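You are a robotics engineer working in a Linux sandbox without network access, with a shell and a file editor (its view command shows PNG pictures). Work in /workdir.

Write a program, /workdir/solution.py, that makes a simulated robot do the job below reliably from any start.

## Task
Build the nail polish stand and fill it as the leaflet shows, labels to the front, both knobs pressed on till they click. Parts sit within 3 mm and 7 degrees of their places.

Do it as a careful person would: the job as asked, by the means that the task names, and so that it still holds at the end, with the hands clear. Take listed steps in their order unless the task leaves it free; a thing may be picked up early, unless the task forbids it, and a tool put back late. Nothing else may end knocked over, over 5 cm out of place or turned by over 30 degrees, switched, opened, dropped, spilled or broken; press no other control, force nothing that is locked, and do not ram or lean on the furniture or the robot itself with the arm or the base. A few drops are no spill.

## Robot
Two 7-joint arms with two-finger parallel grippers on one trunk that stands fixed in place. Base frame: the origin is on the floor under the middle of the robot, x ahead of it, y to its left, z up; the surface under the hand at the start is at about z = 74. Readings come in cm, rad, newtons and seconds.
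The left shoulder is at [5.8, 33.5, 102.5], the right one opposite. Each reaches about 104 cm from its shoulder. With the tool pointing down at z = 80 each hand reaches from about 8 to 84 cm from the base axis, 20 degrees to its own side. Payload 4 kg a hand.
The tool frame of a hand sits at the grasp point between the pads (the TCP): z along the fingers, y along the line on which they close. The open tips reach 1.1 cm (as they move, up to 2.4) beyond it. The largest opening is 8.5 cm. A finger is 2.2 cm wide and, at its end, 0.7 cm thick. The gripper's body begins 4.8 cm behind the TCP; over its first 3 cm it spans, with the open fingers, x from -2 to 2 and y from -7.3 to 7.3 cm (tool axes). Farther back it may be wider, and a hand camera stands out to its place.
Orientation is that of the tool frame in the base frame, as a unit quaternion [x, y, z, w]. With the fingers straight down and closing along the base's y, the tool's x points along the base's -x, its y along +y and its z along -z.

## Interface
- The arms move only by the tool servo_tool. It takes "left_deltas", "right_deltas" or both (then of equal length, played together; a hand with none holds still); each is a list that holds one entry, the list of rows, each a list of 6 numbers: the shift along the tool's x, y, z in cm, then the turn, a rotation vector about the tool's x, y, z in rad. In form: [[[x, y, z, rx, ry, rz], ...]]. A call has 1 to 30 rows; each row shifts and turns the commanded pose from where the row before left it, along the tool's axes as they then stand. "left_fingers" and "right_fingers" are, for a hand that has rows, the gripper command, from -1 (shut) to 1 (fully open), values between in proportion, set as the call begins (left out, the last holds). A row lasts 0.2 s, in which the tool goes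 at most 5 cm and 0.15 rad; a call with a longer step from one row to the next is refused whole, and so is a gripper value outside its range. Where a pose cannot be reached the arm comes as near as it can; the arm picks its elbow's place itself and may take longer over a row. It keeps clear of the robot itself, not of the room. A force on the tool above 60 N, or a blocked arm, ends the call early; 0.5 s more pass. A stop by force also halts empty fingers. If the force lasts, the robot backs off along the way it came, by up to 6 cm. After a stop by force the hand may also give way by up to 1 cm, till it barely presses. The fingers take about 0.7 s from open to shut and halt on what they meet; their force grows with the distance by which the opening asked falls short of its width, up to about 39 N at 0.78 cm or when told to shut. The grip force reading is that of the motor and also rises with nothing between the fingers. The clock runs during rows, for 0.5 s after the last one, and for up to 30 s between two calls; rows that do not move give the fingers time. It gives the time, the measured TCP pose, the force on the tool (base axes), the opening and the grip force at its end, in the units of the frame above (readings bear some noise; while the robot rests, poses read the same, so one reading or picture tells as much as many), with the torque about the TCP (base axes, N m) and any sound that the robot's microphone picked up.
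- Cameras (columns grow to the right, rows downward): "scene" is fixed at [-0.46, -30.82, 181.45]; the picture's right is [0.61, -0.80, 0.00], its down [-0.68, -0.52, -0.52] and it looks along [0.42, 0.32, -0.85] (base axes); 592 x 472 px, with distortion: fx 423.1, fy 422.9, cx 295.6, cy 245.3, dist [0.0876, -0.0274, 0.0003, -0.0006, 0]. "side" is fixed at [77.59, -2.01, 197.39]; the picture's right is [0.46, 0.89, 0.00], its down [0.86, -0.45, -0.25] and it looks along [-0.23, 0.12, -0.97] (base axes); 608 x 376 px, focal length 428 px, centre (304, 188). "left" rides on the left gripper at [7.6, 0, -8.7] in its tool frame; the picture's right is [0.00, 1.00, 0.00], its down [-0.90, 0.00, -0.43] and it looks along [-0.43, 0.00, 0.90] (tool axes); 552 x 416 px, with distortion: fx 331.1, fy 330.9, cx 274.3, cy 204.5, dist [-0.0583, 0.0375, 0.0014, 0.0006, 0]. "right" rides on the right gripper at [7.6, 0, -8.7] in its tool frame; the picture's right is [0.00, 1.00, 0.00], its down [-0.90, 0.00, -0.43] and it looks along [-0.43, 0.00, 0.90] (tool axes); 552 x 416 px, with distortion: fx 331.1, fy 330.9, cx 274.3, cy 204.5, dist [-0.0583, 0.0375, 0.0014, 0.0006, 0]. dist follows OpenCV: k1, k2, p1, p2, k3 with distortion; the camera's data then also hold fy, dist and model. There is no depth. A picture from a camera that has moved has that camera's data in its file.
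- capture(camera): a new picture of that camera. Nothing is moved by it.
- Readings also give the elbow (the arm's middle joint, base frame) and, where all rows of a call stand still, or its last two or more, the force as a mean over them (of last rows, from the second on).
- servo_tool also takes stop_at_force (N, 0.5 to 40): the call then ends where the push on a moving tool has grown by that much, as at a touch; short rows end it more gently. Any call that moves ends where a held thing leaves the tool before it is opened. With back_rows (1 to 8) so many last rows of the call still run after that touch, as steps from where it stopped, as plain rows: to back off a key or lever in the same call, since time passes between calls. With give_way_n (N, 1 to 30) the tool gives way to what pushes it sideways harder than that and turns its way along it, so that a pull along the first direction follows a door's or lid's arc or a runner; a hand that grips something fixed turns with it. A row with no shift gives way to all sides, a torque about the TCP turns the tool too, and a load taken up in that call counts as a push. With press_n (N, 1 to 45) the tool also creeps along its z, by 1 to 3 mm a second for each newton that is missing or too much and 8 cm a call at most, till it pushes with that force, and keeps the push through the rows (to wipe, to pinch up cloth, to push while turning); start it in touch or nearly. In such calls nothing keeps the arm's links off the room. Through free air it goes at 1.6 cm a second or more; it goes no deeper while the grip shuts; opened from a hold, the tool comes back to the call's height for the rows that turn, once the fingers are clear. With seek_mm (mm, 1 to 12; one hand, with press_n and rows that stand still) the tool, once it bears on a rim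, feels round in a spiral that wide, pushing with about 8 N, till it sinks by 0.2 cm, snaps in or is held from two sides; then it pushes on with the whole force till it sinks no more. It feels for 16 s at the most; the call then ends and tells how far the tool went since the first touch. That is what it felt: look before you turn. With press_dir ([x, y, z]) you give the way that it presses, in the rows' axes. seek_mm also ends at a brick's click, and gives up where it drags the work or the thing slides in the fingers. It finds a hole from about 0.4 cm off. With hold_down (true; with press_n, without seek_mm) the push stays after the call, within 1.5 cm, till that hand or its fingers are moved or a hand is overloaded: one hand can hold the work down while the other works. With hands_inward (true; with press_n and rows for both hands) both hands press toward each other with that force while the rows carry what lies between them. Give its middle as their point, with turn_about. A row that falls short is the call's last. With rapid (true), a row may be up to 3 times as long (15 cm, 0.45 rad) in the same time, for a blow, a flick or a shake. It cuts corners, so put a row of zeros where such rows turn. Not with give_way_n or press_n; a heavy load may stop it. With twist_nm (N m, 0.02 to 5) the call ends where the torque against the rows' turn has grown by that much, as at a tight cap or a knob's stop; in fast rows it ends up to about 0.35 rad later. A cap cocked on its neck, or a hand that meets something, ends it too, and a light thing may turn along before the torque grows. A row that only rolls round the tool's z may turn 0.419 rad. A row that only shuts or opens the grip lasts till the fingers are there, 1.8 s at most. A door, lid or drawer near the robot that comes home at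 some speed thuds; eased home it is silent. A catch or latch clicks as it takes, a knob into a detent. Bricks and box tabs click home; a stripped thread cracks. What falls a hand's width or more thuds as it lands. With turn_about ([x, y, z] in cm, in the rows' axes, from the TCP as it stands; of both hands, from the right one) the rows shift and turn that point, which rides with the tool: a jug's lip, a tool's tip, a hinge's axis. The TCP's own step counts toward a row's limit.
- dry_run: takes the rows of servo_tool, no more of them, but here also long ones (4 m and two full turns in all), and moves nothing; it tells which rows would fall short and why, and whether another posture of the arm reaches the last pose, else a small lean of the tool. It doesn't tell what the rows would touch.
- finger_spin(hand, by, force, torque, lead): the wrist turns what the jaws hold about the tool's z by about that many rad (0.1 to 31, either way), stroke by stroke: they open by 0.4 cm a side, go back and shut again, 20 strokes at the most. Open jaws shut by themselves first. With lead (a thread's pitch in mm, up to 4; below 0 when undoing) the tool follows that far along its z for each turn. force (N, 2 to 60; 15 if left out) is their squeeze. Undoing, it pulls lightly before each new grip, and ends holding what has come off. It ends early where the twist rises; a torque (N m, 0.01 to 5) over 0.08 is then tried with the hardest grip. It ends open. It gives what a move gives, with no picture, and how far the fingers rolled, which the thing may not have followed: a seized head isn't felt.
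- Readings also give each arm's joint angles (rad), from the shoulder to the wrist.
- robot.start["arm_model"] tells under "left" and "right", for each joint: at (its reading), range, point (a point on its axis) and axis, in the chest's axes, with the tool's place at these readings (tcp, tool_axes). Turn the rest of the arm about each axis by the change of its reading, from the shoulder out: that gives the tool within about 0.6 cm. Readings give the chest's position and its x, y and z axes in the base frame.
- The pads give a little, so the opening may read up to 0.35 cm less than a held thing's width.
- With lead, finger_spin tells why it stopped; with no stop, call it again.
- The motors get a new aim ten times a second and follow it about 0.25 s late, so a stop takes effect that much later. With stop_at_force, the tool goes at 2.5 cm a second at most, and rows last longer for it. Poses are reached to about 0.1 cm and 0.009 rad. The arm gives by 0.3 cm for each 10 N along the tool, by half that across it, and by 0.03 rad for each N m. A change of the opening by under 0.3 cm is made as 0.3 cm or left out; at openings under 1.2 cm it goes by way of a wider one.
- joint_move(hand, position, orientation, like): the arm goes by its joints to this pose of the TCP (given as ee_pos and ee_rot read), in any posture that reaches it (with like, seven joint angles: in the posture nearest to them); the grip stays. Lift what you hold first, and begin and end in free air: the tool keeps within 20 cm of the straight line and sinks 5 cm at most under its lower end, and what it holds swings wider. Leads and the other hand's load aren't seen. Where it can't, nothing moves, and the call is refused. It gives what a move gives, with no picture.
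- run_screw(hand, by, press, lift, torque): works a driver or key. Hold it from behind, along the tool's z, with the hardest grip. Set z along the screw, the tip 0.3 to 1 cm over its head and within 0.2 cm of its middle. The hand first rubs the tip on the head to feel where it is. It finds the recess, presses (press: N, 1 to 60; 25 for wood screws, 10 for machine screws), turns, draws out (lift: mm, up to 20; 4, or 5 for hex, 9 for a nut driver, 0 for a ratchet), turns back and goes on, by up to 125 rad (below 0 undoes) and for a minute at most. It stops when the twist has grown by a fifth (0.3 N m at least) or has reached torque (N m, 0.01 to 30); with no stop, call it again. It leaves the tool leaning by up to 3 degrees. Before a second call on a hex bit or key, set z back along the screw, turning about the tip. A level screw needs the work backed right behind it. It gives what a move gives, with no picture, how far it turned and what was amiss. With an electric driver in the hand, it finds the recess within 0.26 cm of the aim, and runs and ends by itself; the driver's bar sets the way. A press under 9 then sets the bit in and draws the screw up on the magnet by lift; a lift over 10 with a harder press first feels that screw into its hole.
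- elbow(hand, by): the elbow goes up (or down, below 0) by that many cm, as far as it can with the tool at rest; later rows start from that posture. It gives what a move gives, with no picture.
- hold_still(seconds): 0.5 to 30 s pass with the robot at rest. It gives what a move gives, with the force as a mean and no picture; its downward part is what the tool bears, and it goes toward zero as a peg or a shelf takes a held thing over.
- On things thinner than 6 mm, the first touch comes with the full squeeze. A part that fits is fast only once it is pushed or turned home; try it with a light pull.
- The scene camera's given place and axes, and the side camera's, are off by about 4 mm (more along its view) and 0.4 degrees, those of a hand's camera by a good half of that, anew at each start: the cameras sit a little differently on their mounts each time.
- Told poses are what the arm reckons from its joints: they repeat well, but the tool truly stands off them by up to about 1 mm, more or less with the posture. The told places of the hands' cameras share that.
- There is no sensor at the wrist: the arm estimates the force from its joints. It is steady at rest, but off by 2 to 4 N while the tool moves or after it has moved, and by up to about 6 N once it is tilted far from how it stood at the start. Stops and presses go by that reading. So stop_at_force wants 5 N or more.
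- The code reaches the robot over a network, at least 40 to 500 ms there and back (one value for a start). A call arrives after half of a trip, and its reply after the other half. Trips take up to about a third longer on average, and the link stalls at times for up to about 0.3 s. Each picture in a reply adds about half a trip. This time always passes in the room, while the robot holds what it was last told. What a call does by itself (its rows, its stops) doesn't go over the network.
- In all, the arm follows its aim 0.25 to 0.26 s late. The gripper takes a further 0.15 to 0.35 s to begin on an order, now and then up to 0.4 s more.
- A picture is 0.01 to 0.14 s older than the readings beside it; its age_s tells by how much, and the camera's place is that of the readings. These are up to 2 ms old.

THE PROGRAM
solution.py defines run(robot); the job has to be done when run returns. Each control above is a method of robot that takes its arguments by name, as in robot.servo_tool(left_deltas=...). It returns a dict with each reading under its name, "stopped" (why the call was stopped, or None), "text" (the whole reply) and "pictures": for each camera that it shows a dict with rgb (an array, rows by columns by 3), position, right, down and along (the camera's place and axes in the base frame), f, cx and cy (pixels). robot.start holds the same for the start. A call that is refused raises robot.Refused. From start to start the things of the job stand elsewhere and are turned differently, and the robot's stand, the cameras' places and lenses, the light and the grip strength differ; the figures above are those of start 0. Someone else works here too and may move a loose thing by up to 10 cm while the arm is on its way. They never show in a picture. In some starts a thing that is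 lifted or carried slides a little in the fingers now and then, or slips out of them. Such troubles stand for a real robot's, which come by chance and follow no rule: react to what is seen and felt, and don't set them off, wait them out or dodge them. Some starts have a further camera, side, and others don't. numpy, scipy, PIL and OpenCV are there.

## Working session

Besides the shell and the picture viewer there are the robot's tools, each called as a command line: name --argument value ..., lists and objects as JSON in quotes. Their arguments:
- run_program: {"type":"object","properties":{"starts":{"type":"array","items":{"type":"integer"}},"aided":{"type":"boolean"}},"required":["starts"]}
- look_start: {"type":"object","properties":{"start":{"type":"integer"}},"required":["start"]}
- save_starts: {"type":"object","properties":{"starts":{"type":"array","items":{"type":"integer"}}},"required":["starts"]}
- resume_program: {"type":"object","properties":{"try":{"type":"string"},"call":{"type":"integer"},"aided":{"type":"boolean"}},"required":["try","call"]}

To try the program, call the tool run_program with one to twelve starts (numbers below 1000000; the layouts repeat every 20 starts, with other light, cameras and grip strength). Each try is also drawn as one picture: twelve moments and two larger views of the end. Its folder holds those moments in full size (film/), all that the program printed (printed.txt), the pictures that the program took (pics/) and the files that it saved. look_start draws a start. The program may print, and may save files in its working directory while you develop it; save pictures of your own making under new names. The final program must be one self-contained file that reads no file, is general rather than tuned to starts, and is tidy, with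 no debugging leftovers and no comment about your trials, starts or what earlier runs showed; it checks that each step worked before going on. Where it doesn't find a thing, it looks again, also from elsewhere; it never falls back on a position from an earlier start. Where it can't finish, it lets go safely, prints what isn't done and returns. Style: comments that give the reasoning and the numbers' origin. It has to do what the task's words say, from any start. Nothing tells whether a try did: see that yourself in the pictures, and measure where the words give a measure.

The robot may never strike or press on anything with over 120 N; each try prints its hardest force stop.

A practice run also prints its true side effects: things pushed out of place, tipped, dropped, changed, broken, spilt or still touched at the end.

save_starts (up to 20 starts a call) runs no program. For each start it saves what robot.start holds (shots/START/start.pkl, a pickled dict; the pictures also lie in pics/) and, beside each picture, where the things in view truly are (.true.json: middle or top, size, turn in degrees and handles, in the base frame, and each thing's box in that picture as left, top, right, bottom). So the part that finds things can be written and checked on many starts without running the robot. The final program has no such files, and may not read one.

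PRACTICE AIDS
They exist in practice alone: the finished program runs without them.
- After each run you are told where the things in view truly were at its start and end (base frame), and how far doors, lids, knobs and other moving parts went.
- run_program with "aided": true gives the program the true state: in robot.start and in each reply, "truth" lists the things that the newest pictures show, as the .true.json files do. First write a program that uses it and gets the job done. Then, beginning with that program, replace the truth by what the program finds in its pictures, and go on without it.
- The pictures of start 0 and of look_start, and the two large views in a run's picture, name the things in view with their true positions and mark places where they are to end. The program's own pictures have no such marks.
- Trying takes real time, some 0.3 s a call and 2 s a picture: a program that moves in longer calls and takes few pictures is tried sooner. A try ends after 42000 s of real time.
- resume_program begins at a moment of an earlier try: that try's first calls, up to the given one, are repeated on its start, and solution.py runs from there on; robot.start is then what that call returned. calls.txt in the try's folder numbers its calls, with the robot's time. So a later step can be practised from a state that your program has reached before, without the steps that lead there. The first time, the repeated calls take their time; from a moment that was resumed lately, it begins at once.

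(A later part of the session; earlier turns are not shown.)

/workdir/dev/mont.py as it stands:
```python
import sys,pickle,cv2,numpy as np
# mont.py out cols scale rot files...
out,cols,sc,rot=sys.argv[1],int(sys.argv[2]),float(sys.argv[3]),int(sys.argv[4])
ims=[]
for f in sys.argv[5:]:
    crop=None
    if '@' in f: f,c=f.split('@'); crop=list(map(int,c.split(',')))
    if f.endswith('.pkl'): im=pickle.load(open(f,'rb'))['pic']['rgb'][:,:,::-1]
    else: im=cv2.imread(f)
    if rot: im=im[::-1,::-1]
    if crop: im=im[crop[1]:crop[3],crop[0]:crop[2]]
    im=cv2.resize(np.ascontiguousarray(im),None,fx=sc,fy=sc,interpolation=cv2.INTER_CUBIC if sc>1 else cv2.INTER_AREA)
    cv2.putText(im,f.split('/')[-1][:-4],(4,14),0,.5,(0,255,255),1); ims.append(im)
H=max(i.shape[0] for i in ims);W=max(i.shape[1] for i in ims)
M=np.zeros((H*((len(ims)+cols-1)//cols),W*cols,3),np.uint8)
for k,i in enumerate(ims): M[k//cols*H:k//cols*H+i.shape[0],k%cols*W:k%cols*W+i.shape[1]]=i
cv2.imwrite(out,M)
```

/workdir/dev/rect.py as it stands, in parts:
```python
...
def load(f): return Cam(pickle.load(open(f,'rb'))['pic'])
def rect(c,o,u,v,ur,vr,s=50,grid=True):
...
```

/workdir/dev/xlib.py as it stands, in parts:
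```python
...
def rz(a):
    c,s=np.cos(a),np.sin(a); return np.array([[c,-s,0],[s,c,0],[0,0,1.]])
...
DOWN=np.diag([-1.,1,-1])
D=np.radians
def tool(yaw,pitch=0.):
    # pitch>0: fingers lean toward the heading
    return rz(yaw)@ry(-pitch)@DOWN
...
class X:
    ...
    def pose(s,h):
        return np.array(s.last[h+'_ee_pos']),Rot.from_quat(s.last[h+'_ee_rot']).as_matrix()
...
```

```bash
cd /workdir; cat runs/004_start4/printed.txt | cut -c1-900
```

```text
left go [ 52.  13. 110.] err [-0.02  0.02  0.04] [0. 0. 0.] F [-0.2, 0.0, 1.1] t 1.7 pics []
right go [ 40. -35. 108.] err [-0.07 -0.03 -0.03] [ 0.11 -0.11  0.  ] F [0.4, -0.7, 0.2] t 3.5 pics []
left go [ 48.   0. 100.] err [ 0.01  0.03 -0.08] [ 0.11 -0.23  0.  ] F [0.2, -1.4, 0.9] t 5.2 pics []
left go [48.  0. 88.] err [ 0.01 -0.04  0.04] [-0.23  0.11  0.  ] F [0.2, 0.3, 0.6] t 6.3 pics []
zero [47.99, -0.04, 88.08] [0.0, 1.0, -0.002, -0.001] [0.0, 0.4, 0.4] [-0.03, 0.22, 0.5] [-0.21, 0.04, 0.0] 8.52 0.0 7.3 None
zero [47.99, -0.04, 88.07] [0.0, 1.0, -0.002, -0.002] [0.0, 0.2, 0.6] [0.0, 0.22, 0.53] [-0.19, 0.04, 0.01] 8.52 0.0 8.2 None
zero [47.99, -0.04, 88.07] [0.0, 1.0, -0.002, -0.002] [0.0, 0.1, 0.5] [0.0, 0.23, 0.51] [-0.18, 0.05, 0.02] 8.52 0.0 9.2 None
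ax0 1 [47.99, -0.04, 88.07] [0.0, 1.0, -0.002, -0.002] [0.0, 0.2, 0.4] [0.0, 0.23, 0.52] [-0.18, 0.05, 0.0] 8.52 0.0 10.4 None
ax0 1 [47.99, -0.04, 88.07] [0.0, 1.0, -0.002, -0.002] [0.0, 0.3, 0.6] [0.01, 0.23, 0.49] [-0.2, 0.04, 0.0] 8.52 0.0 11.5 None
ax0 1 [47.99, -0.04, 88.07] [0.0, 1.0, -0.002, -0.001] [0.0, 0.2, 0.4] [0.03, 0.2, 0.5] [-0.19, 0.05, 0.01] 8.52 0.1 12.7 None
ax0 1 [47.87, 0.01, 88.09] [0.0, 1.0, -0.002, -0.001] [0.3, 0.4, 0.8] [0.19, 0.21, 0.82] [-0.19, 0.11, -0.05] 8.52 0.1 13.8 None
ax0 -1 [47.86, 0.01, 88.08] [0.0, 1.0, -0.002, -0.002] [0.4, 0.3, 0.9] [0.39, 0.31, 0.97] [-0.17, 0.11, -0.06] 8.52 0.0 15.0 None
ax0 -1 [47.96, -0.05, 88.06] [0.0, 1.0, -0.002, -0.002] [0.5, -0.6, 1.0] [0.47, -0.52, 1.05] [-0.01, 0.21, 0.01] 8.52 0.1 16.1 None
ax0 -1 [47.96, -0.05, 88.07] [0.0, 1.0, -0.002, -0.001] [0.5, -0.6, 0.9] [0.48, -0.52, 1.04] [-0.02, 0.2, 0.02] 8.52 0.1 17.3 None
ax0 -1 [47.96, -0.05, 88.07] [0.0, 1.0, -0.002, -0.001] [0.4, -0.6, 1.1] [0.51, -0.5, 1.07] [-0.01, 0.18, -0.01] 8.52 0.0 18.5 None
ax1 1 [47.96, -0.05, 88.07] [0.0, 1.0, -0.002, -0.001] [0.6, -0.5, 1.1] [0.52, -0.52, 1.08] [-0.02, 0.21, 0.0] 8.52 0.0 19.6 None
ax1 1 [48.03, 0.04, 88.09] [0.0, 1.0, -0.002, -0.001] [-1.0, -0.8, 0.1] [-0.65, -0.76, 0.22] [0.04, -0.05, 0.0] 8.52 0.1 20.8 None
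ax1 1 [48.03, 0.04, 88.08] [0.0, 1.0, -0.002, -0.002] [-0.8, -0.7, 0.2] [-0.77, -0.78, 0.18] [0.05, -0.02, -0.01] 8.52 0.1 21.9 None
ax1 1 [48.03, 0.04, 88.08] [0.0, 1.0, -0.002, -0.001] [-0.8, -0.8, 0.3] [-0.75, -0.78, 0.18] [0.06, -0.01, 0.0] 8.52 0.1 23.1 None
ax1 -1 [48.03, 0.04, 88.08] [0.0, 1.0, -0.002, -0.002] [-0.7, -0.5, 0.2] [-0.73, -0.81, 0.2] [0.03, -0.01, 0.0] 8.52 0.0 24.3 None
ax1 -1 [48.03, 0.04, 88.08] [0.0, 1.0, -0.002, -0.001] [-0.9, -0.9, 0.2] [-0.74, -0.79, 0.21] [0.09, -0.05, 0.01] 8.52 0.1 25.4 None
ax1 -1 [48.03, 0.04, 88.08] [0.0, 1.0, -0.002, -0.002] [-0.8, -0.9, 0.4] [-0.74, -0.81, 0.23] [0.09, -0.03, 0.0] 8.52 0.1 26.6 None
ax1 -1 [47.97, -0.05, 88.07] [0.0, 1.0, -0.002, -0.002] [-0.2, -0.3, 1.5] [-0.39, -0.42, 1.42] [0.03, 0.09, 0.01] 8.52 0.1 27.7 None
ax2 1 [47.97, -0.05, 88.08] [0.0, 1.0, -0.002, -0.001] [-0.4, -0.5, 1.4] [-0.34, -0.4, 1.44] [0.06, 0.05, 0.02] 8.52 0.2 28.9 None
ax2 1 [47.93, -0.04, 87.97] [0.0, 1.0, -0.002, -0.002] [0.1, -2.1, 2.5] [-0.06, -1.94, 2.3] [0.27, 0.12, 0.0] 8.52 0.1 30.1 None
ax2 1 [47.94, -0.04, 87.98] [0.0, 1.0, -0.002, -0.001] [0.0, -2.0, 2.3] [0.02, -1.96, 2.39] [0.25, 0.09, 0.01] 8.52 0.0 31.2 None
ax2 1 [47.94, -0.04, 87.98] [0.0, 1.0, -0.002, -0.002] [0.1, -2.0, 2.4] [0.01, -1.97, 2.39] [0.24, 0.11, 0.01] 8.52 0.0 32.4 None
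ax2 -1 [47.94, -0.04, 87.98] [0.0, 1.0, -0.002, -0.001] [-0.1, -1.8, 2.4] [0.02, -1.96, 2.39] [0.23, 0.09, 0.0] 8.52 0.0 33.5 None
ax2 -1 [47.94, -0.04, 87.98] [0.0, 1.0, -0.002, -0.001] [0.0, -1.8, 2.3] [0.03, -1.96, 2.38] [0.23, 0.09, 0.0] 8.52 0.2 34.7 None
ax2 -1 [47.94, -0.04, 87.98] [0.0, 1.0, -0.002, -0.001] [-0.2, -1.9, 2.4] [-0.01, -1.97, 2.4] [0.24, 0.08, -0.01] 8.52 0.1 35.8 None
ax2 -1 [47.95, -0.05, 88.07] [0.0, 1.0, -0.002, -0.001] [-0.7, -1.1, 1.9] [-0.69, -1.01, 1.91] [0.17, -0.02, -0.01] 8.52 0.1 37.0 None
ax4 1 [47.95, -0.05, 88.06] [0.0, 1.0, -0.002, -0.002] [-0.7, -1.0, 1.9] [-0.69, -1.07, 1.84] [0.15, -0.03, -0.03] 8.52 0.0 38.2 None
ax4 1 [47.95, -0.05, 88.06] [0.0, 1.0, -0.002, -0.002] [-0.6, -1.1, 1.9] [-0.69, -1.08, 1.85] [0.17, -0.02, -0.04] 8.52 0.0 39.3 None
ax4 1 [47.95, -0.05, 88.06] [0.0, 1.0, -0.002, -0.002] [-0.5, -0.9, 1.9] [-0.7, -1.05, 1.83] [0.13, 0.0, -0.03] 8.52 0.0 40.5 None
ax4 1 [47.95, -0.06, 88.05] [0.0, 1.0, 0.0, -0.005] [-0.2, -0.8, 1.5] [-0.18, -0.81, 1.44] [0.15, 0.02, 0.02] 8.52 0.0 41.6 None
ax4 -1 [47.96, -0.05, 88.07] [0.0, 1.0, 0.0, -0.005] [-0.3, -0.9, 1.5] [-0.22, -0.8, 1.5] [0.16, -0.01, 0.01] 8.52 0.1 42.8 None
ax4 -1 [47.95, -0.05, 88.06] [0.0, 1.0, 0.0, -0.005] [-0.2, -0.9, 1.5] [-0.22, -0.77, 1.48] [0.18, 0.01, 0.03] 8.52 0.0 44.0 None
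ax4 -1 [47.95, -0.05, 88.07] [0.0, 1.0, -0.002, -0.002] [0.1, -0.8, -0.5] [0.1, -0.7, -0.48] [0.16, 0.04, 0.05] 8.52 0.1 45.1 None
ax4 -1 [47.94, -0.05, 88.06] [0.0, 1.0, -0.002, -0.002] [0.1, -0.6, -0.4] [0.1, -0.7, -0.45] [0.12, 0.04, 0.03] 8.52 0.1 46.3 None
ax5 1 [47.95, -0.05, 88.06] [0.0, 1.0, -0.002, -0.002] [0.3, -0.8, -0.4] [0.13, -0.72, -0.46] [0.16, 0.04, 0.02] 8.52 0.1 47.4 None
     [40.52 -0.   96.8 ] [-0.0014  1.     -0.0043] [0.9041 0.0031 0.4274] [0.372, 0.745, -0.52, 1.417, 0.387, 1.08, 2.182]
ax5 1 [47.94, -0.05, 88.06] [0.0, 1.0, -0.002, -0.002] [0.2, -0.7, -0.5] [0.1, -0.71, -0.47] [0.15, 0.04, 0.05] 8.52 0.1 48.7 None
     [ 4.052e+01 -1.000e-02  9.680e+01] [-0.0013  1.     -0.0044] [0.9041 0.0031 0.4274] [0.372, 0.747, -0.52, 1.417, 0.387, 1.08, 2.182]
ax5 1 [47.94, -0.05, 88.06] [0.004, 1.0, -0.002, -0.002] [0.2, 1.8, 0.0] [0.15, 1.71, -0.03] [-0.23, 0.02, 0.03] 8.52 0.0 49.9 None
     [4.049e+01 6.000e-02 9.680e+01] [ 0.0073  1.     -0.0046] [ 0.9042 -0.0047  0.4272] [0.37, 0.747, -0.524, 1.417, 0.389, 1.08, 2.189]
ax5 1 [47.95, -0.05, 88.07] [0.004, 1.0, -0.002, -0.002] [0.1, 1.8, 0.0] [0.15, 1.72, -0.03] [-0.22, 0.0, 0.03] 8.52 0.1 51.1 None
     [4.049e+01 6.000e-02 9.681e+01] [ 0.0073  1.     -0.0046] [ 0.9041 -0.0046  0.4274] [0.37, 0.747, -0.524, 1.417, 0.389, 1.08, 2.189]
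ax5 -1 [47.94, -0.05, 88.06] [0.004, 1.0, -0.002, -0.002] [0.2, 1.8, -0.2] [0.13, 1.73, -0.05] [-0.24, 0.03, 0.02] 8.52 0.1 52.4 None
     [4.049e+01 6.000e-02 9.681e+01] [ 0.0073  1.     -0.0046] [ 0.9042 -0.0047  0.4273] [0.37, 0.747, -0.524, 1.417, 0.389, 1.08, 2.189]
ax5 -1 [47.94, -0.05, 88.07] [0.004, 1.0, -0.002, -0.002] [0.2, 1.8, 0.0] [0.16, 1.75, -0.04] [-0.23, 0.01, 0.03] 8.52 0.0 53.6 None
     [4.049e+01 6.000e-02 9.681e+01] [ 0.0074  1.     -0.0046] [ 0.9041 -0.0047  0.4273] [0.37, 0.747, -0.524, 1.417, 0.389, 1.08, 2.189]
ax5 -1 [47.94, -0.05, 88.06] [0.004, 1.0, -0.002, -0.002] [0.2, 1.7, 0.0] [0.17, 1.76, -0.04] [-0.22, 0.04, 0.01] 8.52 0.0 54.8 None
     [4.049e+01 6.000e-02 9.681e+01] [ 0.0074  1.     -0.0046] [ 0.9041 -0.0047  0.4274] [0.37, 0.747, -0.524, 1.417, 0.389, 1.08, 2.189]
ax5 -1 [47.95, -0.05, 88.08] [0.0, 1.0, -0.002, -0.001] [0.0, 0.9, 0.6] [0.04, 0.91, 0.71] [-0.14, 0.0, 0.03] 8.52 0.0 56.1 None
     [4.050e+01 1.000e-02 9.682e+01] [-0.0014  1.     -0.0046] [0.9041 0.0033 0.4274] [0.372, 0.745, -0.52, 1.417, 0.387, 1.08, 2.182]
grip0.5 [47.95, -0.05, 88.08] [0.0, 1.0, -0.002, -0.001] [0.2, 1.0, 0.6] [0.06, 0.92, 0.7] [-0.15, 0.04, 0.05] 6.44 0.1 57.3 None
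grip0.05 [47.95, -0.05, 88.08] [0.0, 1.0, -0.002, -0.001] [0.0, 0.9, 0.9] [0.08, 0.91, 0.71] [-0.13, 0.01, 0.03] 4.45 0.1 58.8 None
grip-0.35 [47.95, -0.05, 88.08] [0.0, 1.0, -0.002, -0.001] [0.1, 1.0, 0.6] [0.07, 0.91, 0.7] [-0.15, 0.02, 0.01] 2.72 0.0 60.0 None
grip-0.65 [47.95, -0.05, 88.08] [0.0, 1.0, -0.002, -0.001] [-0.1, 1.0, 0.7] [0.07, 0.91, 0.72] [-0.15, -0.02, 0.03] 1.52 0.1 61.2 None
grip-0.8 [47.95, -0.05, 88.08] [0.0, 1.0, -0.002, -0.001] [0.1, 0.8, 0.8] [0.07, 0.89, 0.71] [-0.12, 0.02, 0.03] 0.88 0.1 62.5 None
grip-1 [47.95, -0.05, 88.08] [0.0, 1.0, -0.002, -0.001] [0.2, 1.0, 0.8] [0.06, 0.91, 0.71] [-0.15, 0.02, 0.02] 0.0 25.7 63.7 None
{'stopped': None, 'text': 'left hand would fall short: row 2 (row 2: joint 7 at its end (1 is at the shoulder); short by 0.1 cm and 0.524 rad; another posture of the arm reaches the last pose)', 'left hand would fall short': 'row 2 (row 2: joint 7 at its end (1 is at the shoulder); short by 0.1 cm and 0.524 rad; another posture of the arm reaches the last pose)', 'pictures': {}}
{'stopped': None, 'text': 'every row is in reach', 'every row is in reach': '', 'pictures': {}}
left go [48.   0.  78.5] err [ 0.01  0.04 -0.05] [0.34 0.   0.  ] F [-1.1, -1.7, 1.1] t 65.2 pics []
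down [48.03, 0.04, 78.36] [0.0, 1.0, 0.003, 0.001] [0.6, -0.8, 1.7] [0.63, -1.14, 1.73] [0.12, 0.11, -0.1] 0.0 26.2 66.3 None
down [48.04, 0.04, 78.26] [0.0, 1.0, 0.003, 0.001] [0.0, -1.2, 0.9] [0.06, -1.3, 0.87] [0.21, 0.0, -0.1] 0.0 25.8 67.5 None
down [48.04, 0.04, 78.15] [0.0, 1.0, 0.003, 0.001] [0.4, -2.2, 2.4] [0.32, -2.26, 2.18] [0.37, 0.05, -0.1] 0.0 25.8 68.6 None
down [48.03, 0.04, 78.06] [0.0, 1.0, 0.003, 0.001] [-0.5, -1.5, 2.3] [-0.34, -1.48, 2.52] [0.24, -0.08, -0.1] 0.0 25.9 69.8 None
down [48.03, 0.03, 77.96] [0.0, 1.0, 0.003, 0.001] [-0.5, -0.1, 1.7] [-0.56, -0.3, 1.87] [0.08, -0.11, -0.09] 0.0 25.9 71.0 None
down [48.02, 0.04, 77.85] [0.0, 1.0, 0.003, 0.001] [0.0, 0.0, 2.0] [-0.07, -0.11, 1.79] [0.05, -0.05, -0.02] 0.0 25.9 72.1 None
down [48.03, 0.04, 77.74] [0.0, 1.0, 0.003, 0.001] [1.2, -1.1, 1.4] [1.13, -0.99, 1.34] [0.19, 0.14, 0.0] 0.0 26.0 73.3 None
down [48.04, 0.04, 77.64] [0.0, 1.0, 0.003, 0.001] [0.4, 0.0, 1.9] [0.75, -0.26, 1.87] [0.0, 0.03, -0.01] 0.0 26.0 74.4 None
down [48.03, 0.03, 77.56] [0.0, 1.0, 0.003, 0.001] [1.3, 0.0, 2.0] [1.25, 0.0, 1.94] [0.06, 0.19, -0.07] 0.0 25.6 75.6 None
down [48.04, 0.01, 77.55] [0.0, 1.0, 0.002, 0.001] [1.7, 0.5, 4.2] [1.59, 0.56, 3.82] [-0.05, 0.21, -0.06] 0.0 21.7 76.8 None
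down [48.04, 0.01, 77.54] [0.0, 1.0, 0.002, 0.0] [1.1, 1.0, 6.5] [1.22, 0.95, 6.44] [-0.05, 0.23, -0.07] 0.0 22.3 78.1 None
down [48.04, 0.01, 77.54] [0.0, 1.0, 0.002, 0.0] [0.9, 1.3, 8.3] [0.83, 1.31, 7.97] [0.0, 0.3, -0.04] 0.0 22.0 79.2 None
down [48.04, 0.01, 77.54] [0.0, 1.0, 0.002, 0.0] [0.2, 1.9, 10.1] [0.38, 1.72, 9.67] [-0.02, 0.29, -0.08] 0.0 21.8 80.4 None
down [48.04, 0.01, 77.54] [0.0, 1.0, 0.002, 0.001] [-0.1, 2.3, 11.9] [-0.06, 2.14, 11.4] [0.0, 0.31, -0.04] 0.0 21.8 81.5 None
left go [48.   0.  78.5] err [ 0.04  0.1  -0.44] [-0.23  0.34  0.11] F [-1.4, -0.2, 2.2] t 82.3 pics []
touch [48.05, 0.0, 77.57] [0.0, 1.0, -0.002, -0.002] [-0.2, -1.4, 2.6] None [0.24, -0.01, -0.08] 0.0 25.7 84.7 stopped in row 9 (left hand): the force on the tool changed by as much as was asked; the commanded pose now lies on the row's line, as far along as the tool got
clock: 84.7
left_ee_pos: [48.05, 0.0, 77.57]
left_ee_rot: [0.0, 1.0, -0.002, -0.002]
left_force: [-0.2, -1.4, 2.6]
left_moment: [0.24, -0.01, -0.08]
left_grip_width: 0.0
left_grasp_force: 25.7
left_joint angles: [0.408, 0.894, -0.443, 1.506, 0.456, 0.848, 2.129]
left_elbow: [36.19, 20.6, 129.09]
right_ee_pos: [39.95, -35.0, 107.97]
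right_ee_rot: [0.0, 1.0, 0.0, 0.0]
right_force: [0.3, -0.7, 1.4]
right_moment: [0.07, 0.02, -0.19]
right_grip_width: 8.52
right_grasp_force: 0.1
right_joint angles: [-0.908, 0.159, -0.977, 1.651, 0.133, 1.401, 3.056]
right_elbow: [9.09, -38.4, 144.12]
left joints allow a turn about the tool's z of: [1.396, -6.283]
chest position: [0.01, -0.0, 102.48]
chest axes: [[1.0, 0.0, 0.0], [0.0, 1.0, 0.0], [0.0, 0.0, 1.0]]
stopped in row 9 (left hand): the force on the tool changed by as much as was asked; the commanded pose now lies on the row's line, as far along as the tool got
zero [48.04, 0.0, 77.57] [0.0, 1.0, -0.002, -0.002] [0.0, -1.2, 2.7] [-0.17, -1.44, 2.79] [0.22, -0.02, -0.1] 0.0 22.8 85.8 None
left go [48.  0. 90.] err [-0.08 -0.03  0.08] [ 0.11 -0.11  0.  ] F [-0.8, -0.8, 0.1] t 87.4 pics []
right go [ 42. -25.  92.] err [-0.03  0.07  0.04] [0.   0.11 0.  ] F [0.5, -2.3, 3.2] t 89.1 pics []
right go [ 42. -25.  92.] err [ 0.01 -0.04 -0.01] [ 0.15 -0.06  0.03] F [0.3, -2.0, 1.2] t 91.3 pics []
right go [ 42. -25.  92.] err [ 0.06 -0.01  0.  ] [-0.4  -0.08 -0.4 ] F [0.6, -1.6, 2.0] t 93.7 pics []
right go [ 46. -17.  92.] err [-0.02  0.03  0.08] [ 0.45 -0.15  0.29] F [1.0, -0.7, 0.7] t 95.7 pics []
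left go [48.  0. 80.] err [-0.04  0.02 -0.06] [ 0.23 -0.11  0.  ] F [-0.6, -2.3, 1.2] t 97.0 pics []
clock: 97.0
left_ee_pos: [47.96, 0.02, 79.94]
left_ee_rot: [0.0, 1.0, 0.002, 0.001]
left_force: [-0.6, -2.3, 1.2]
left_moment: [0.16, 0.03, -0.23]
left_grip_width: 0.0
left_grasp_force: 25.7
left_joint angles: [0.398, 0.859, -0.473, 1.496, 0.459, 0.902, 2.122]
left_elbow: [35.4, 21.3, 130.2]
right_ee_pos: [45.95, -16.98, 92.0]
right_ee_rot: [0.628, -0.625, -0.328, -0.328]
right_force: [1.1, -0.3, 1.3]
right_moment: [-0.29, -0.08, -0.03]
right_grip_width: 8.52
right_grasp_force: 0.2
right_joint angles: [0.412, 0.843, 1.0, 1.99, -1.321, 1.78, -0.339]
right_elbow: [35.41, -21.1, 130.09]
left joints allow a turn about the tool's z of: [1.396, -6.283]
chest position: [0.01, -0.0, 102.48]
chest axes: [[1.0, 0.0, 0.0], [0.0, 1.0, 0.0], [0.0, 0.0, 1.0]]
left go [48.  0. 80.] err [ 0.07  0.06 -0.02] [-0.16  0.    0.16] F [-1.2, -0.7, -0.4] t 101.1 pics []
grip-1 [48.06, 0.04, 79.99] [0.707, -0.707, 0.001, 0.001] [-1.4, -0.3, -0.3] [-1.24, -0.4, -0.26] [-0.03, -0.33, -0.06] 0.0 25.4 102.0 None
grip-0.3 [48.06, 0.04, 79.99] [0.707, -0.707, 0.001, 0.001] [-1.4, -0.3, -0.2] [-1.24, -0.4, -0.3] [-0.02, -0.34, -0.07] 3.0 0.1 105.0 None
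grip1 [48.06, 0.04, 79.99] [0.707, -0.707, 0.001, 0.001] [-1.2, -0.6, -0.1] [-1.27, -0.41, -0.31] [0.01, -0.32, -0.07] 8.48 0.0 108.4 None
```

```bash
cd /workdir; R=runs/004_start4; python3 dev/mont.py tmp/a.png 3 1 1 $R/{grip0.05,grip-0.35,grip-0.8,hand_a,hand_b-1,hand_b1}.pkl
cat > dev/e4.py <<'E'
def run(robot):
    x=X(robot); rng=np.random.default_rng(0); Z=[0.]*6; log=[]
    for h,y in(('left',25),('right',-25)):
        p,R=x.pose(h); log.append((h,'start',p,R))
        def mv(p1,R1):
            nonlocal p,R
            rows=x.rows(p,R,np.array(p1,float),R1)+[Z]*3
            x.last=robot.servo_tool(**{h+'_deltas':[rows]}); p,R=np.array(p1,float),R1
        mv([p[0],p[1],108],R); 
        for yaw in(0,70 if h=='left' else -70):
          mv([42,y,108],tool(D(yaw)))
          for i in range(40):
            mv(np.array([42,y,108])+rng.uniform(-.25,.25,3),Rot.from_rotvec(rng.uniform(-.02,.02,3)*(i>=20)).as_matrix()@tool(D(yaw)))
            log.append((h,yaw,i,p,R,*x.pose(h),x.last[h+'_joint angles']))
    pickle.dump(log,open('log.pkl','wb'))
E
cat dev/xlib.py dev/e4.py > solution.py
```

```text
(no output)
```

View /workdir/tmp/a.png

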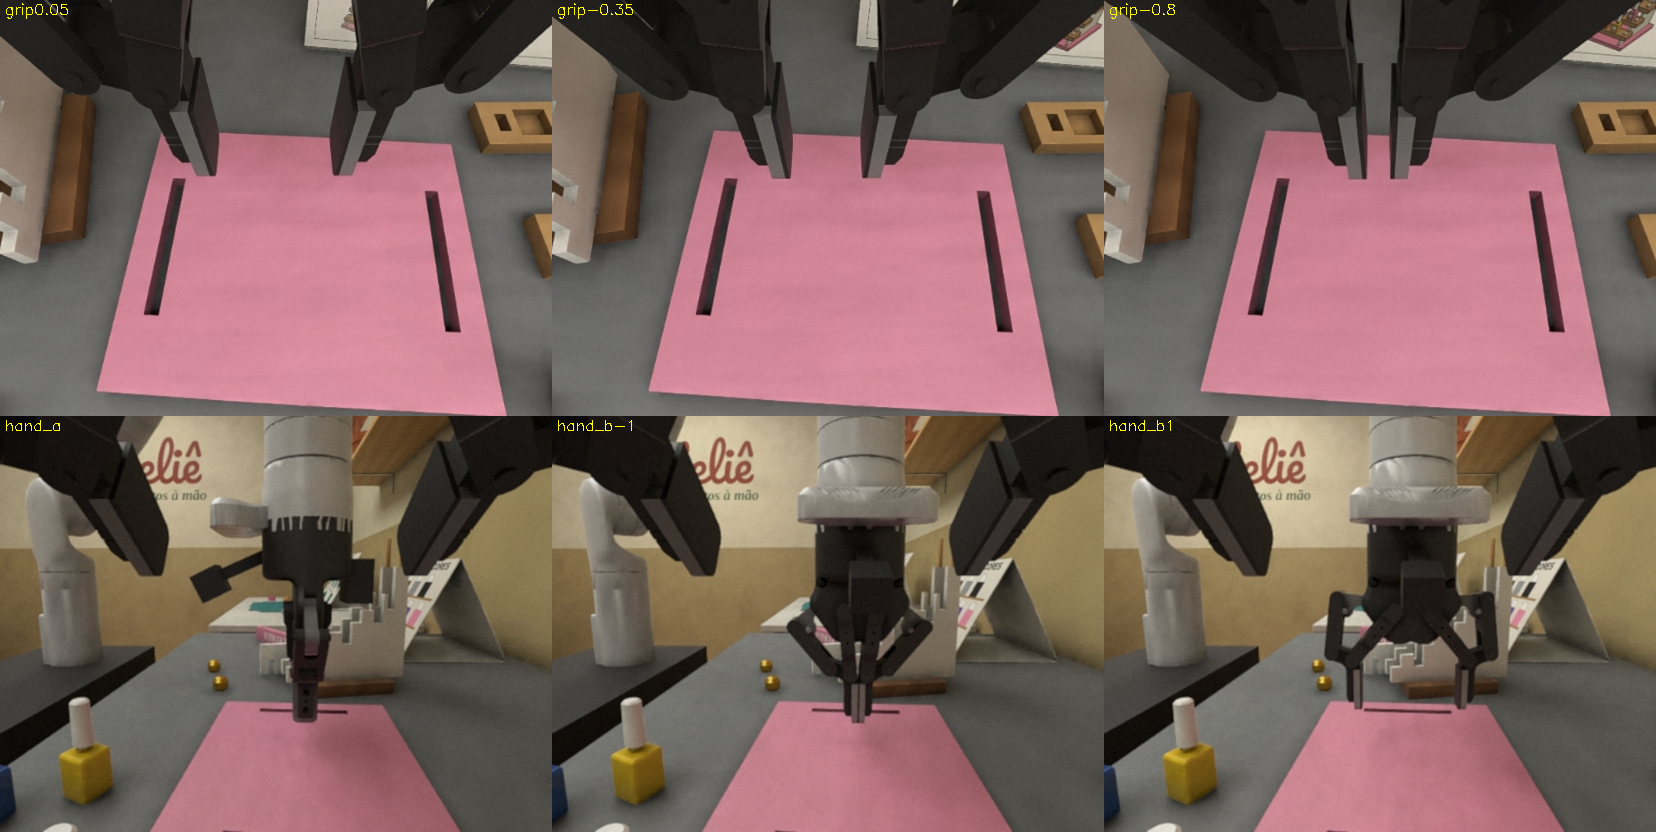

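run_program --starts '[5]'

```text
start 5: the program ran to its end; ended at 289 s after 166 calls; force stops 0; side effects: none; picture: runs/005_start5/film.png
truly, at the start (base frame, cm): stand base middle [51.3, 10.9, 74.6], turned -95.0 degrees; stepped side middle [56.6, 28.5, 85.4], turned -81.0 degrees; stepped side middle [56.0, 32.5, 85.4], turned -81.0 degrees; back rail middle [55.1, 36.9, 77.0], turned 9.0 degrees; header sign middle [54.1, 52.7, 75.7], turned -165.0 degrees; three-well tier middle [41.8, -15.2, 74.7], turned -91.0 degrees; sealed polish middle [29.4, -25.5, 77.8], turned -90.0 degrees; sealed polish middle [35.0, -21.0, 77.8], turned -70.0 degrees; sealed polish middle [25.6, 5.2, 77.8], turned -128.0 degrees; four-well tier middle [60.0, -15.6, 74.7], turned -104.0 degrees; sealed polish middle [34.3, 4.6, 77.8], turned -137.0 degrees; sealed polish middle [29.4, -0.9, 77.8], turned -87.0 degrees; sealed polish middle [39.9, -32.3, 77.8], turned -65.0 degrees; sealed polish middle [35.1, -26.1, 77.8], turned -37.0 degrees; three-well tier middle [50.0, -15.1, 74.7], turned -94.0 degrees; sealed polish middle [34.5, -4.1, 77.8], turned -116.0 degrees
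truly, at the end (base frame, cm): stand base middle [51.3, 10.9, 74.6], turned -95.0 degrees; stepped side middle [56.6, 28.5, 85.4], turned -81.0 degrees; stepped side middle [56.0, 32.5, 85.4], turned -81.0 degrees; back rail middle [55.1, 36.9, 77.0], turned 9.0 degrees; header sign middle [54.1, 52.7, 75.7], turned -165.0 degrees; three-well tier middle [41.8, -15.2, 74.7], turned -91.0 degrees; sealed polish middle [29.4, -25.5, 77.8], turned -90.0 degrees; sealed polish middle [35.0, -21.0, 77.8], turned -70.0 degrees; sealed polish middle [25.6, 5.2, 77.8], turned -128.0 degrees; four-well tier middle [60.0, -15.6, 74.7], turned -104.0 degrees; sealed polish middle [34.3, 4.6, 77.8], turned -137.0 degrees; sealed polish middle [29.4, -0.9, 77.8], turned -87.0 degrees; sealed polish middle [39.9, -32.3, 77.8], turned -65.0 degrees; sealed polish middle [35.1, -26.1, 77.8], turned -37.0 degrees; three-well tier middle [50.0, -15.1, 74.7], turned -94.0 degrees; sealed polish middle [34.5, -4.1, 77.8], turned -116.0 degrees
```

```bash
cd /workdir; cat > tmp/m2.py <<'E'
import sys; sys.path.insert(0,'/workdir/dev')
from rect import *
R='runs/004_start4/'
a=rect(load(R+'hand_a.pkl'),[48.4,0,80],[1,0,0],[0,0,1],(-11,8),(-4,22),28)
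b=rect(load(R+'hand_b-1.pkl'),[48.45,-1,80],[1,0,0],[0,0,1],(-9,9),(-4,22),28)
c=rect(load(R+'hand_b-0.3.pkl'),[48.45,-1,80],[1,0,0],[0,0,1],(-9,9),(-4,22),28)
cv2.imwrite('tmp/a.png',(255*(np.hstack([a,b,c])/255.)**.7).astype(np.uint8))
L=pickle.load(open('runs/005_start5/log.pkl','rb'))
np.set_printoptions(precision=3,suppress=True,linewidth=200)
for h in('left','right'):
  for yaw in(0,70,-70):
    E=[l for l in L if l[0]==h and l[1]==yaw]
    if not E: continue
    for nm,F in(('pos',E[1:20]),('rot',E[20:])):
        c=np.array([l[3] for l in F]); m=np.array([l[5] for l in F]); e=np.array([Rot.from_matrix(l[6]@l[4].T).as_rotvec() for l in F])
        print(h,yaw,nm,'err',(m-c).mean(0),(m-c).std(0),np.degrees(e.mean(0)),np.degrees(e.std(0)))
    m=np.array([l[5] for l in E[1:]])
    best=sorted([(abs(np.exp(2j*np.pi*(m@rz(D(a)))[:,:2]/g).mean(0)).sum()/2,a,g) for a in np.arange(0,90,1) for g in np.arange(.06,.16,.005)])[-1]
    print('  lattice',best,abs(np.exp(2j*np.pi*m[:,2]/.1).mean()))
    rv=np.degrees([Rot.from_matrix(l[6]@tool(D(yaw)).T).as_rotvec() for l in E[20:]])
    best=sorted([(abs(np.exp(2j*np.pi*(rv@rz(D(a)))[:,:2]/g).mean(0)).sum()/2,a,g) for a in np.arange(0,90,1) for g in np.arange(.3,.7,.02)])[-1]
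    print('  rot lattice',best,abs(np.exp(2j*np.pi*rv[:,2]/.5).mean()))
E
python3 tmp/m2.py
```

```text
left 0 pos err [-0.01  -0.003 -0.009] [0.029 0.025 0.02 ] [0. 0. 0.] [0. 0. 0.]
left 0 rot err [-0.019 -0.018  0.002] [0.029 0.022 0.024] [-0.049  0.015  0.047] [0.155 0.175 0.161]
  lattice (np.float64(0.4243348746491433), np.int64(2), np.float64(0.10500000000000004)) 0.26150471830778244
  rot lattice (np.float64(0.4408437431241006), np.int64(37), np.float64(0.4400000000000001)) 0.3258204350701713
left 70 pos err [-0.021 -0.002  0.037] [0.023 0.024 0.038] [ 0.121  0.217 -0.204] [0.006 0.036 0.   ]
left 70 rot err [-0.036 -0.003  0.045] [0.026 0.024 0.024] [-0.041  0.02   0.065] [0.142 0.167 0.146]
  lattice (np.float64(0.29337478672928236), np.int64(43), np.float64(0.10500000000000004)) 0.12499554764592388
  rot lattice (np.float64(0.37904908859806147), np.int64(11), np.float64(0.4200000000000001)) 0.4220476631163492
right 0 pos err [-0.015  0.036 -0.001] [0.023 0.025 0.026] [ 0.    -0.169  0.115] [0.    0.057 0.   ]
right 0 rot err [-0.004  0.029  0.025] [0.021 0.031 0.026] [-0.063 -0.104 -0.013] [0.13  0.126 0.147]
  lattice (np.float64(0.28789142688393043), np.int64(89), np.float64(0.09500000000000003)) 0.11575997637790654
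  rot lattice (np.float64(0.4671543532607126), np.int64(43), np.float64(0.32)) 0.49086053873795893
right -70 pos err [0.003 0.008 0.045] [0.025 0.029 0.026] [ 0.135  0.045 -0.05 ] [0.041 0.029 0.   ]
right -70 rot err [-0.003  0.012  0.063] [0.034 0.03  0.024] [-0.103 -0.147 -0.001] [0.15  0.109 0.116]
  lattice (np.float64(0.4134226008836978), np.int64(68), np.float64(0.07500000000000001)) 0.16857470413566794
  rot lattice (np.float64(0.3948991494298416), np.int64(30), np.float64(0.5000000000000002)) 0.18412363100053863
```

View /workdir/tmp/a.png

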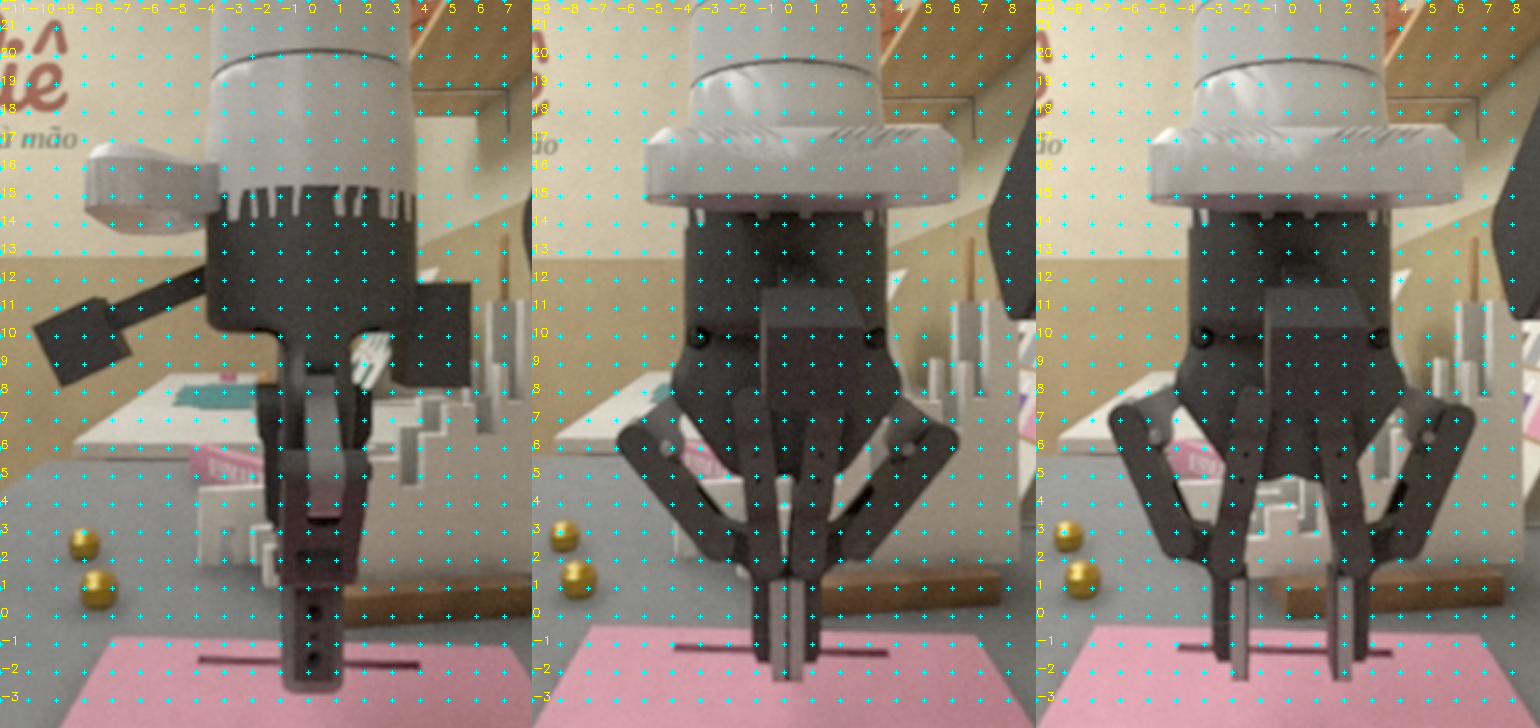

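```bash
cd /workdir
cat > tmp/m3.py <<'E'
import sys; sys.path.insert(0,'/workdir/dev')
from rect import *
L=pickle.load(open('runs/005_start5/log.pkl','rb'))
np.set_printoptions(precision=2,suppress=True,linewidth=200,sign=' ',floatmode='fixed')
E=[l for l in L if l[0]=='left' and l[1]==0]
for l in E[8:]:
    print(l[3]-[42,25,108],l[5]-[42,25,108],np.degrees(Rot.from_matrix(l[4]@DOWN.T).as_rotvec()),np.degrees(Rot.from_matrix(l[6]@DOWN.T).as_rotvec()))
E
python3 tmp/m3.py
```

```text
[-0.21  0.17  0.14] [-0.17  0.11  0.17] [ 0.00  0.00  0.00] [ 0.00  0.00  0.00]
[-0.08 -0.17 -0.02] [-0.14 -0.12  0.01] [ 0.00  0.00  0.00] [ 0.00  0.00  0.00]
[-0.05 -0.15 -0.20] [-0.05 -0.14 -0.21] [ 0.00  0.00  0.00] [ 0.00  0.00  0.00]
[-0.15  0.22 -0.07] [-0.19  0.21 -0.11] [ 0.00  0.00  0.00] [ 0.00  0.00  0.00]
[-0.03  0.23 -0.00] [-0.09  0.22 -0.01] [ 0.00  0.00  0.00] [ 0.00  0.00  0.00]
[ 0.22 -0.02  0.13] [ 0.19 -0.03  0.11] [ 0.00  0.00  0.00] [ 0.00  0.00  0.00]
[-0.04  0.12  0.11] [-0.06  0.10  0.10] [ 0.00  0.00  0.00] [ 0.00  0.00  0.00]
[ 0.21  0.23 -0.24] [ 0.24  0.23 -0.22] [ 0.00  0.00  0.00] [ 0.00  0.00  0.00]
[-0.18  0.24  0.19] [-0.16  0.26  0.17] [ 0.00  0.00  0.00] [ 0.00  0.00  0.00]
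[ 0.15  0.21 -0.12] [ 0.16  0.18 -0.12] [ 0.00  0.00  0.00] [ 0.00  0.00  0.00]
[-0.23  0.12  0.06] [-0.24  0.12  0.06] [ 0.00  0.00  0.00] [ 0.00  0.00  0.00]
[ 0.13  0.01  0.21] [ 0.16  0.02  0.20] [ 0.00  0.00  0.00] [ 0.00  0.00  0.00]
[-0.08 -0.03  0.23] [-0.06 -0.03  0.21] [ 0.14 -0.55 -0.59] [ 0.00 -0.46 -0.46]
[ 0.19 -0.14 -0.19] [ 0.17 -0.18 -0.19] [-0.49  0.20  0.12] [-0.46 -0.11  0.00]
[ 0.15  0.03 -0.11] [ 0.16  0.01 -0.08] [-0.20  0.73  0.29] [-0.11  0.46  0.46]
[ 0.23 -0.07  0.03] [ 0.17 -0.11  0.06] [ 0.22  0.80 -0.81] [-0.11  1.03 -0.46]
[-0.05  0.20 -0.23] [-0.07  0.20 -0.24] [ 0.74 -0.19  0.76] [ 0.80 -0.23  0.46]
[-0.25 -0.07 -0.21] [-0.31 -0.06 -0.23] [ 0.35 -0.52  0.46] [ 0.34 -0.34  0.46]
[ 0.22 -0.19  0.18] [ 0.21 -0.20  0.22] [-1.01 -0.27 -0.16] [-1.26 -0.46  0.11]
[-0.01  0.24  0.14] [ 0.04  0.23  0.11] [-0.44 -0.53  0.83] [-0.34 -0.23  0.92]
[ 0.19  0.01 -0.08] [ 0.17 -0.01 -0.08] [ 1.13 -0.42 -0.73] [ 1.15 -0.23 -0.46]
[ 0.19  0.16  0.08] [ 0.16  0.10  0.06] [ 1.05  0.98  0.57] [ 1.15  0.80  0.57]
[ 0.18 -0.13 -0.18] [ 0.17 -0.19 -0.17] [ 0.39  0.49 -0.76] [ 0.23  0.69 -0.80]
[-0.05  0.21  0.03] [-0.06  0.22  0.08] [ 0.18 -0.70  0.06] [ 0.46 -0.57  0.00]
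[ 0.01 -0.21  0.24] [-0.04 -0.21  0.25] [ 0.16 -1.13  0.62] [ 0.00 -1.26  0.46]
[ 0.24  0.04 -0.09] [ 0.24  0.01 -0.10] [-0.72  0.40 -0.70] [-0.69  0.34 -0.46]
[ 0.04  0.05  0.23] [ 0.04  0.01  0.20] [-0.98 -0.00  0.56] [-1.15  0.23  0.46]
[-0.16 -0.06 -0.22] [-0.14 -0.09 -0.20] [ 0.52 -0.94 -0.24] [ 0.34 -0.92 -0.23]
[ 0.19 -0.01  0.21] [ 0.16 -0.03  0.24] [ 0.61  0.95 -0.85] [ 0.46  1.03 -0.80]
[-0.21 -0.21  0.18] [-0.24 -0.21  0.18] [ 0.31 -0.01 -0.77] [ 0.11 -0.11 -0.80]
[ 0.09 -0.09  0.11] [ 0.02 -0.08  0.10] [-0.09  0.02  0.66] [ 0.11 -0.11  0.69]
[-0.20  0.04 -0.15] [-0.25  0.03 -0.17] [ 0.71 -0.03  1.12] [ 0.57  0.00  1.26]
```

```bash
cd /workdir; cat > dev/e4.py <<'E'
def run(robot):
    x=X(robot); Z=[0.]*6; h='left'
    np.set_printoptions(precision=2,suppress=True,linewidth=200,sign=' ',floatmode='fixed')
    p,R=x.pose(h)
    def mv(*W):
        nonlocal p,R
        rows=[]
        for p1,R1 in W:
            rows+=x.rows(p,R,np.array(p1,float),R1); p,R=np.array(p1,float),R1
        x.last=robot.servo_tool(**{h+'_deltas':[rows+[Z]*2]})
    mv(([p[0],p[1],108],R)); c=np.array([42,15,108.]); mv((c,R))
    for mode in range(3):
        print('mode',mode)
        for i in range(14):
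            d=np.array([.02*i,0,0]); a=D(.1*i)
            if mode==0: mv((c+d+[0,0,1],tool(a)),(c+d,tool(a)))
            if mode==1: mv((c+d+[.7,.7,1],tool(a+.04,.03)),(c+d,tool(a)))
            if mode==2: d=np.array([0,.02*i,.02*i]); mv((c+d+[0,0,1],tool(0,a)),(c+d,tool(0,a)))
            q,Q=x.pose(h); print(d,round(.1*i,1),q-c,np.degrees(Rot.from_matrix(Q@DOWN.T).as_rotvec()))
E
cat dev/xlib.py dev/e4.py > solution.py
```

```text
(no output)
```

run_program --starts '[5]'

```text
start 5: the program ran to its end; ended at 75 s after 44 calls; force stops 0; side effects: none; picture: runs/006_start5/film.png
truly, at the start (base frame, cm): stand base middle [51.3, 10.9, 74.6], turned -95.0 degrees; stepped side middle [56.6, 28.5, 85.4], turned -81.0 degrees; stepped side middle [56.0, 32.5, 85.4], turned -81.0 degrees; back rail middle [55.1, 36.9, 77.0], turned 9.0 degrees; header sign middle [54.1, 52.7, 75.7], turned -165.0 degrees; three-well tier middle [41.8, -15.2, 74.7], turned -91.0 degrees; sealed polish middle [29.4, -25.5, 77.8], turned -90.0 degrees; sealed polish middle [35.0, -21.0, 77.8], turned -70.0 degrees; sealed polish middle [25.6, 5.2, 77.8], turned -128.0 degrees; four-well tier middle [60.0, -15.6, 74.7], turned -104.0 degrees; sealed polish middle [34.3, 4.6, 77.8], turned -137.0 degrees; sealed polish middle [29.4, -0.9, 77.8], turned -87.0 degrees; sealed polish middle [39.9, -32.3, 77.8], turned -65.0 degrees; sealed polish middle [35.1, -26.1, 77.8], turned -37.0 degrees; three-well tier middle [50.0, -15.1, 74.7], turned -94.0 degrees; sealed polish middle [34.5, -4.1, 77.8], turned -116.0 degrees
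truly, at the end (base frame, cm): stand base middle [51.3, 10.9, 74.6], turned -95.0 degrees; stepped side middle [56.6, 28.5, 85.4], turned -81.0 degrees; stepped side middle [56.0, 32.5, 85.4], turned -81.0 degrees; back rail middle [55.1, 36.9, 77.0], turned 9.0 degrees; header sign middle [54.1, 52.7, 75.7], turned -165.0 degrees; three-well tier middle [41.8, -15.2, 74.7], turned -91.0 degrees; sealed polish middle [29.4, -25.5, 77.8], turned -90.0 degrees; sealed polish middle [35.0, -21.0, 77.8], turned -70.0 degrees; sealed polish middle [25.6, 5.2, 77.8], turned -128.0 degrees; four-well tier middle [60.0, -15.6, 74.7], turned -104.0 degrees; sealed polish middle [34.3, 4.6, 77.8], turned -137.0 degrees; sealed polish middle [29.4, -0.9, 77.8], turned -87.0 degrees; sealed polish middle [39.9, -32.3, 77.8], turned -65.0 degrees; sealed polish middle [35.1, -26.1, 77.8], turned -37.0 degrees; three-well tier middle [50.0, -15.1, 74.7], turned -94.0 degrees; sealed polish middle [34.5, -4.1, 77.8], turned -116.0 degrees
00  0.00] 0.3 [ 0.03 -0.01  0.03] [ 0.00  0.00  0.00]
[ 0.08  0.00  0.00] 0.4 [ 0.04 -0.04  0.03] [ 0.00  0.00  0.46]
[ 0.10  0.00  0.00] 0.5 [ 0.10 -0.03  0.03] [ 0.00  0.00  0.46]
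[ 0.12  0.00  0.00] 0.6 [ 0.10 -0.02  0.02] [ 0.00  0.00  0.46]
[ 0.14  0.00  0.00] 0.7 [ 0.10  0.01  0.07] [ 0.00  0.00  0.46]
[ 0.16  0.00  0.00] 0.8 [ 0.19 -0.07 -0.01] [ 0.00  0.00  0.46]
[ 0.18  0.00  0.00] 0.9 [ 0.18 -0.07 -0.01] [ 0.00  0.00  1.03]
[ 0.20  0.00  0.00] 1.0 [ 0.18 -0.06 -0.01] [ 0.00  0.00  1.03]
[ 0.22  0.00  0.00] 1.1 [ 0.17 -0.06 -0.01] [ 0.00  0.00  1.03]
[ 0.24  0.00  0.00] 1.2 [ 0.27  0.00  0.01] [ 0.00  0.00  1.03]
[ 0.26  0.00  0.00] 1.3 [ 0.25 -0.02  0.06] [ 0.00  0.00  1.03]
mode 1
[ 0.00  0.00  0.00] 0.0 [ 0.01 -0.04  0.02] [-0.11 -0.11  0.11]
[ 0.02  0.00  0.00] 0.1 [ 0.03  0.02 -0.04] [-0.11  0.00  0.23]
[ 0.04  0.00  0.00] 0.2 [ 0.04  0.02  0.07] [-0.23  0.00  0.23]
[ 0.06  0.00  0.00] 0.3 [ 0.04 -0.02 -0.02] [ 0.23 -0.11  0.23]
[ 0.08  0.00  0.00] 0.4 [ 0.08 -0.01 -0.01] [ 0.11 -0.23  0.57]
[ 0.10  0.00  0.00] 0.5 [ 0.08  0.01  0.00] [ 0.00 -0.11  0.57]
[ 0.12  0.00  0.00] 0.6 [ 0.09 -0.01  0.02] [-0.11 -0.23  0.69]
[ 0.14  0.00  0.00] 0.7 [ 0.11  0.00  0.00] [-0.11  0.00  0.92]
[ 0.16  0.00  0.00] 0.8 [ 0.13  0.00  0.01] [-0.11 -0.23  0.80]
[ 0.18  0.00  0.00] 0.9 [ 0.19  0.00  0.00] [ 0.11  0.11  0.80]
[ 0.20  0.00  0.00] 1.0 [ 0.19  0.00 -0.01] [ 0.11  0.00  1.15]
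[ 0.22  0.00  0.00] 1.1 [ 0.23 -0.04 -0.02] [ 0.00  0.11  1.26]
[ 0.24  0.00  0.00] 1.2 [ 0.24 -0.01 -0.04] [ 0.11 -0.23  1.15]
[ 0.26  0.00  0.00] 1.3 [ 0.23 -0.01  0.01] [ 0.00 -0.23  1.60]
mode 2
[ 0.00  0.00  0.00] 0.0 [-0.01 -0.05 -0.06] [ 0.00 -0.23  0.23]
[ 0.00  0.02  0.02] 0.1 [-0.01 -0.03  0.04] [ 0.00 -0.23  0.23]
[ 0.00  0.04  0.04] 0.2 [-0.02  0.02  0.04] [ 0.00 -0.23  0.23]
[ 0.00  0.06  0.06] 0.3 [-0.03  0.01  0.07] [ 0.00 -0.23  0.23]
[ 0.00  0.08  0.08] 0.4 [-0.05  0.08  0.05] [ 0.00 -0.23  0.23]
[ 0.00  0.10  0.10] 0.5 [-0.06  0.08  0.07] [ 0.00 -0.23  0.23]
[ 0.00  0.12  0.12] 0.6 [-0.02  0.10  0.07] [ 0.11 -0.69  0.23]
[ 0.00  0.14  0.14] 0.7 [-0.02  0.12  0.12] [ 0.11 -0.69  0.23]
[ 0.00  0.16  0.16] 0.8 [-0.02  0.13  0.11] [ 0.11 -0.69  0.23]
[ 0.00  0.18  0.18] 0.9 [-0.09  0.19  0.20] [ 0.11 -0.69  0.23]
[ 0.00  0.20  0.20] 1.0 [-0.05  0.17  0.17] [ 0.11 -0.69  0.23]
[ 0.00  0.22  0.22] 1.1 [-0.06  0.22  0.22] [ 0.11 -1.15  0.23]
[ 0.00  0.24  0.24] 1.2 [-0.06  0.20  0.22] [ 0.11 -1.15  0.23]
[ 0.00  0.26  0.26] 1.3 [-0.05  0.25  0.23] [ 0.11 -1.15  0.23]
```

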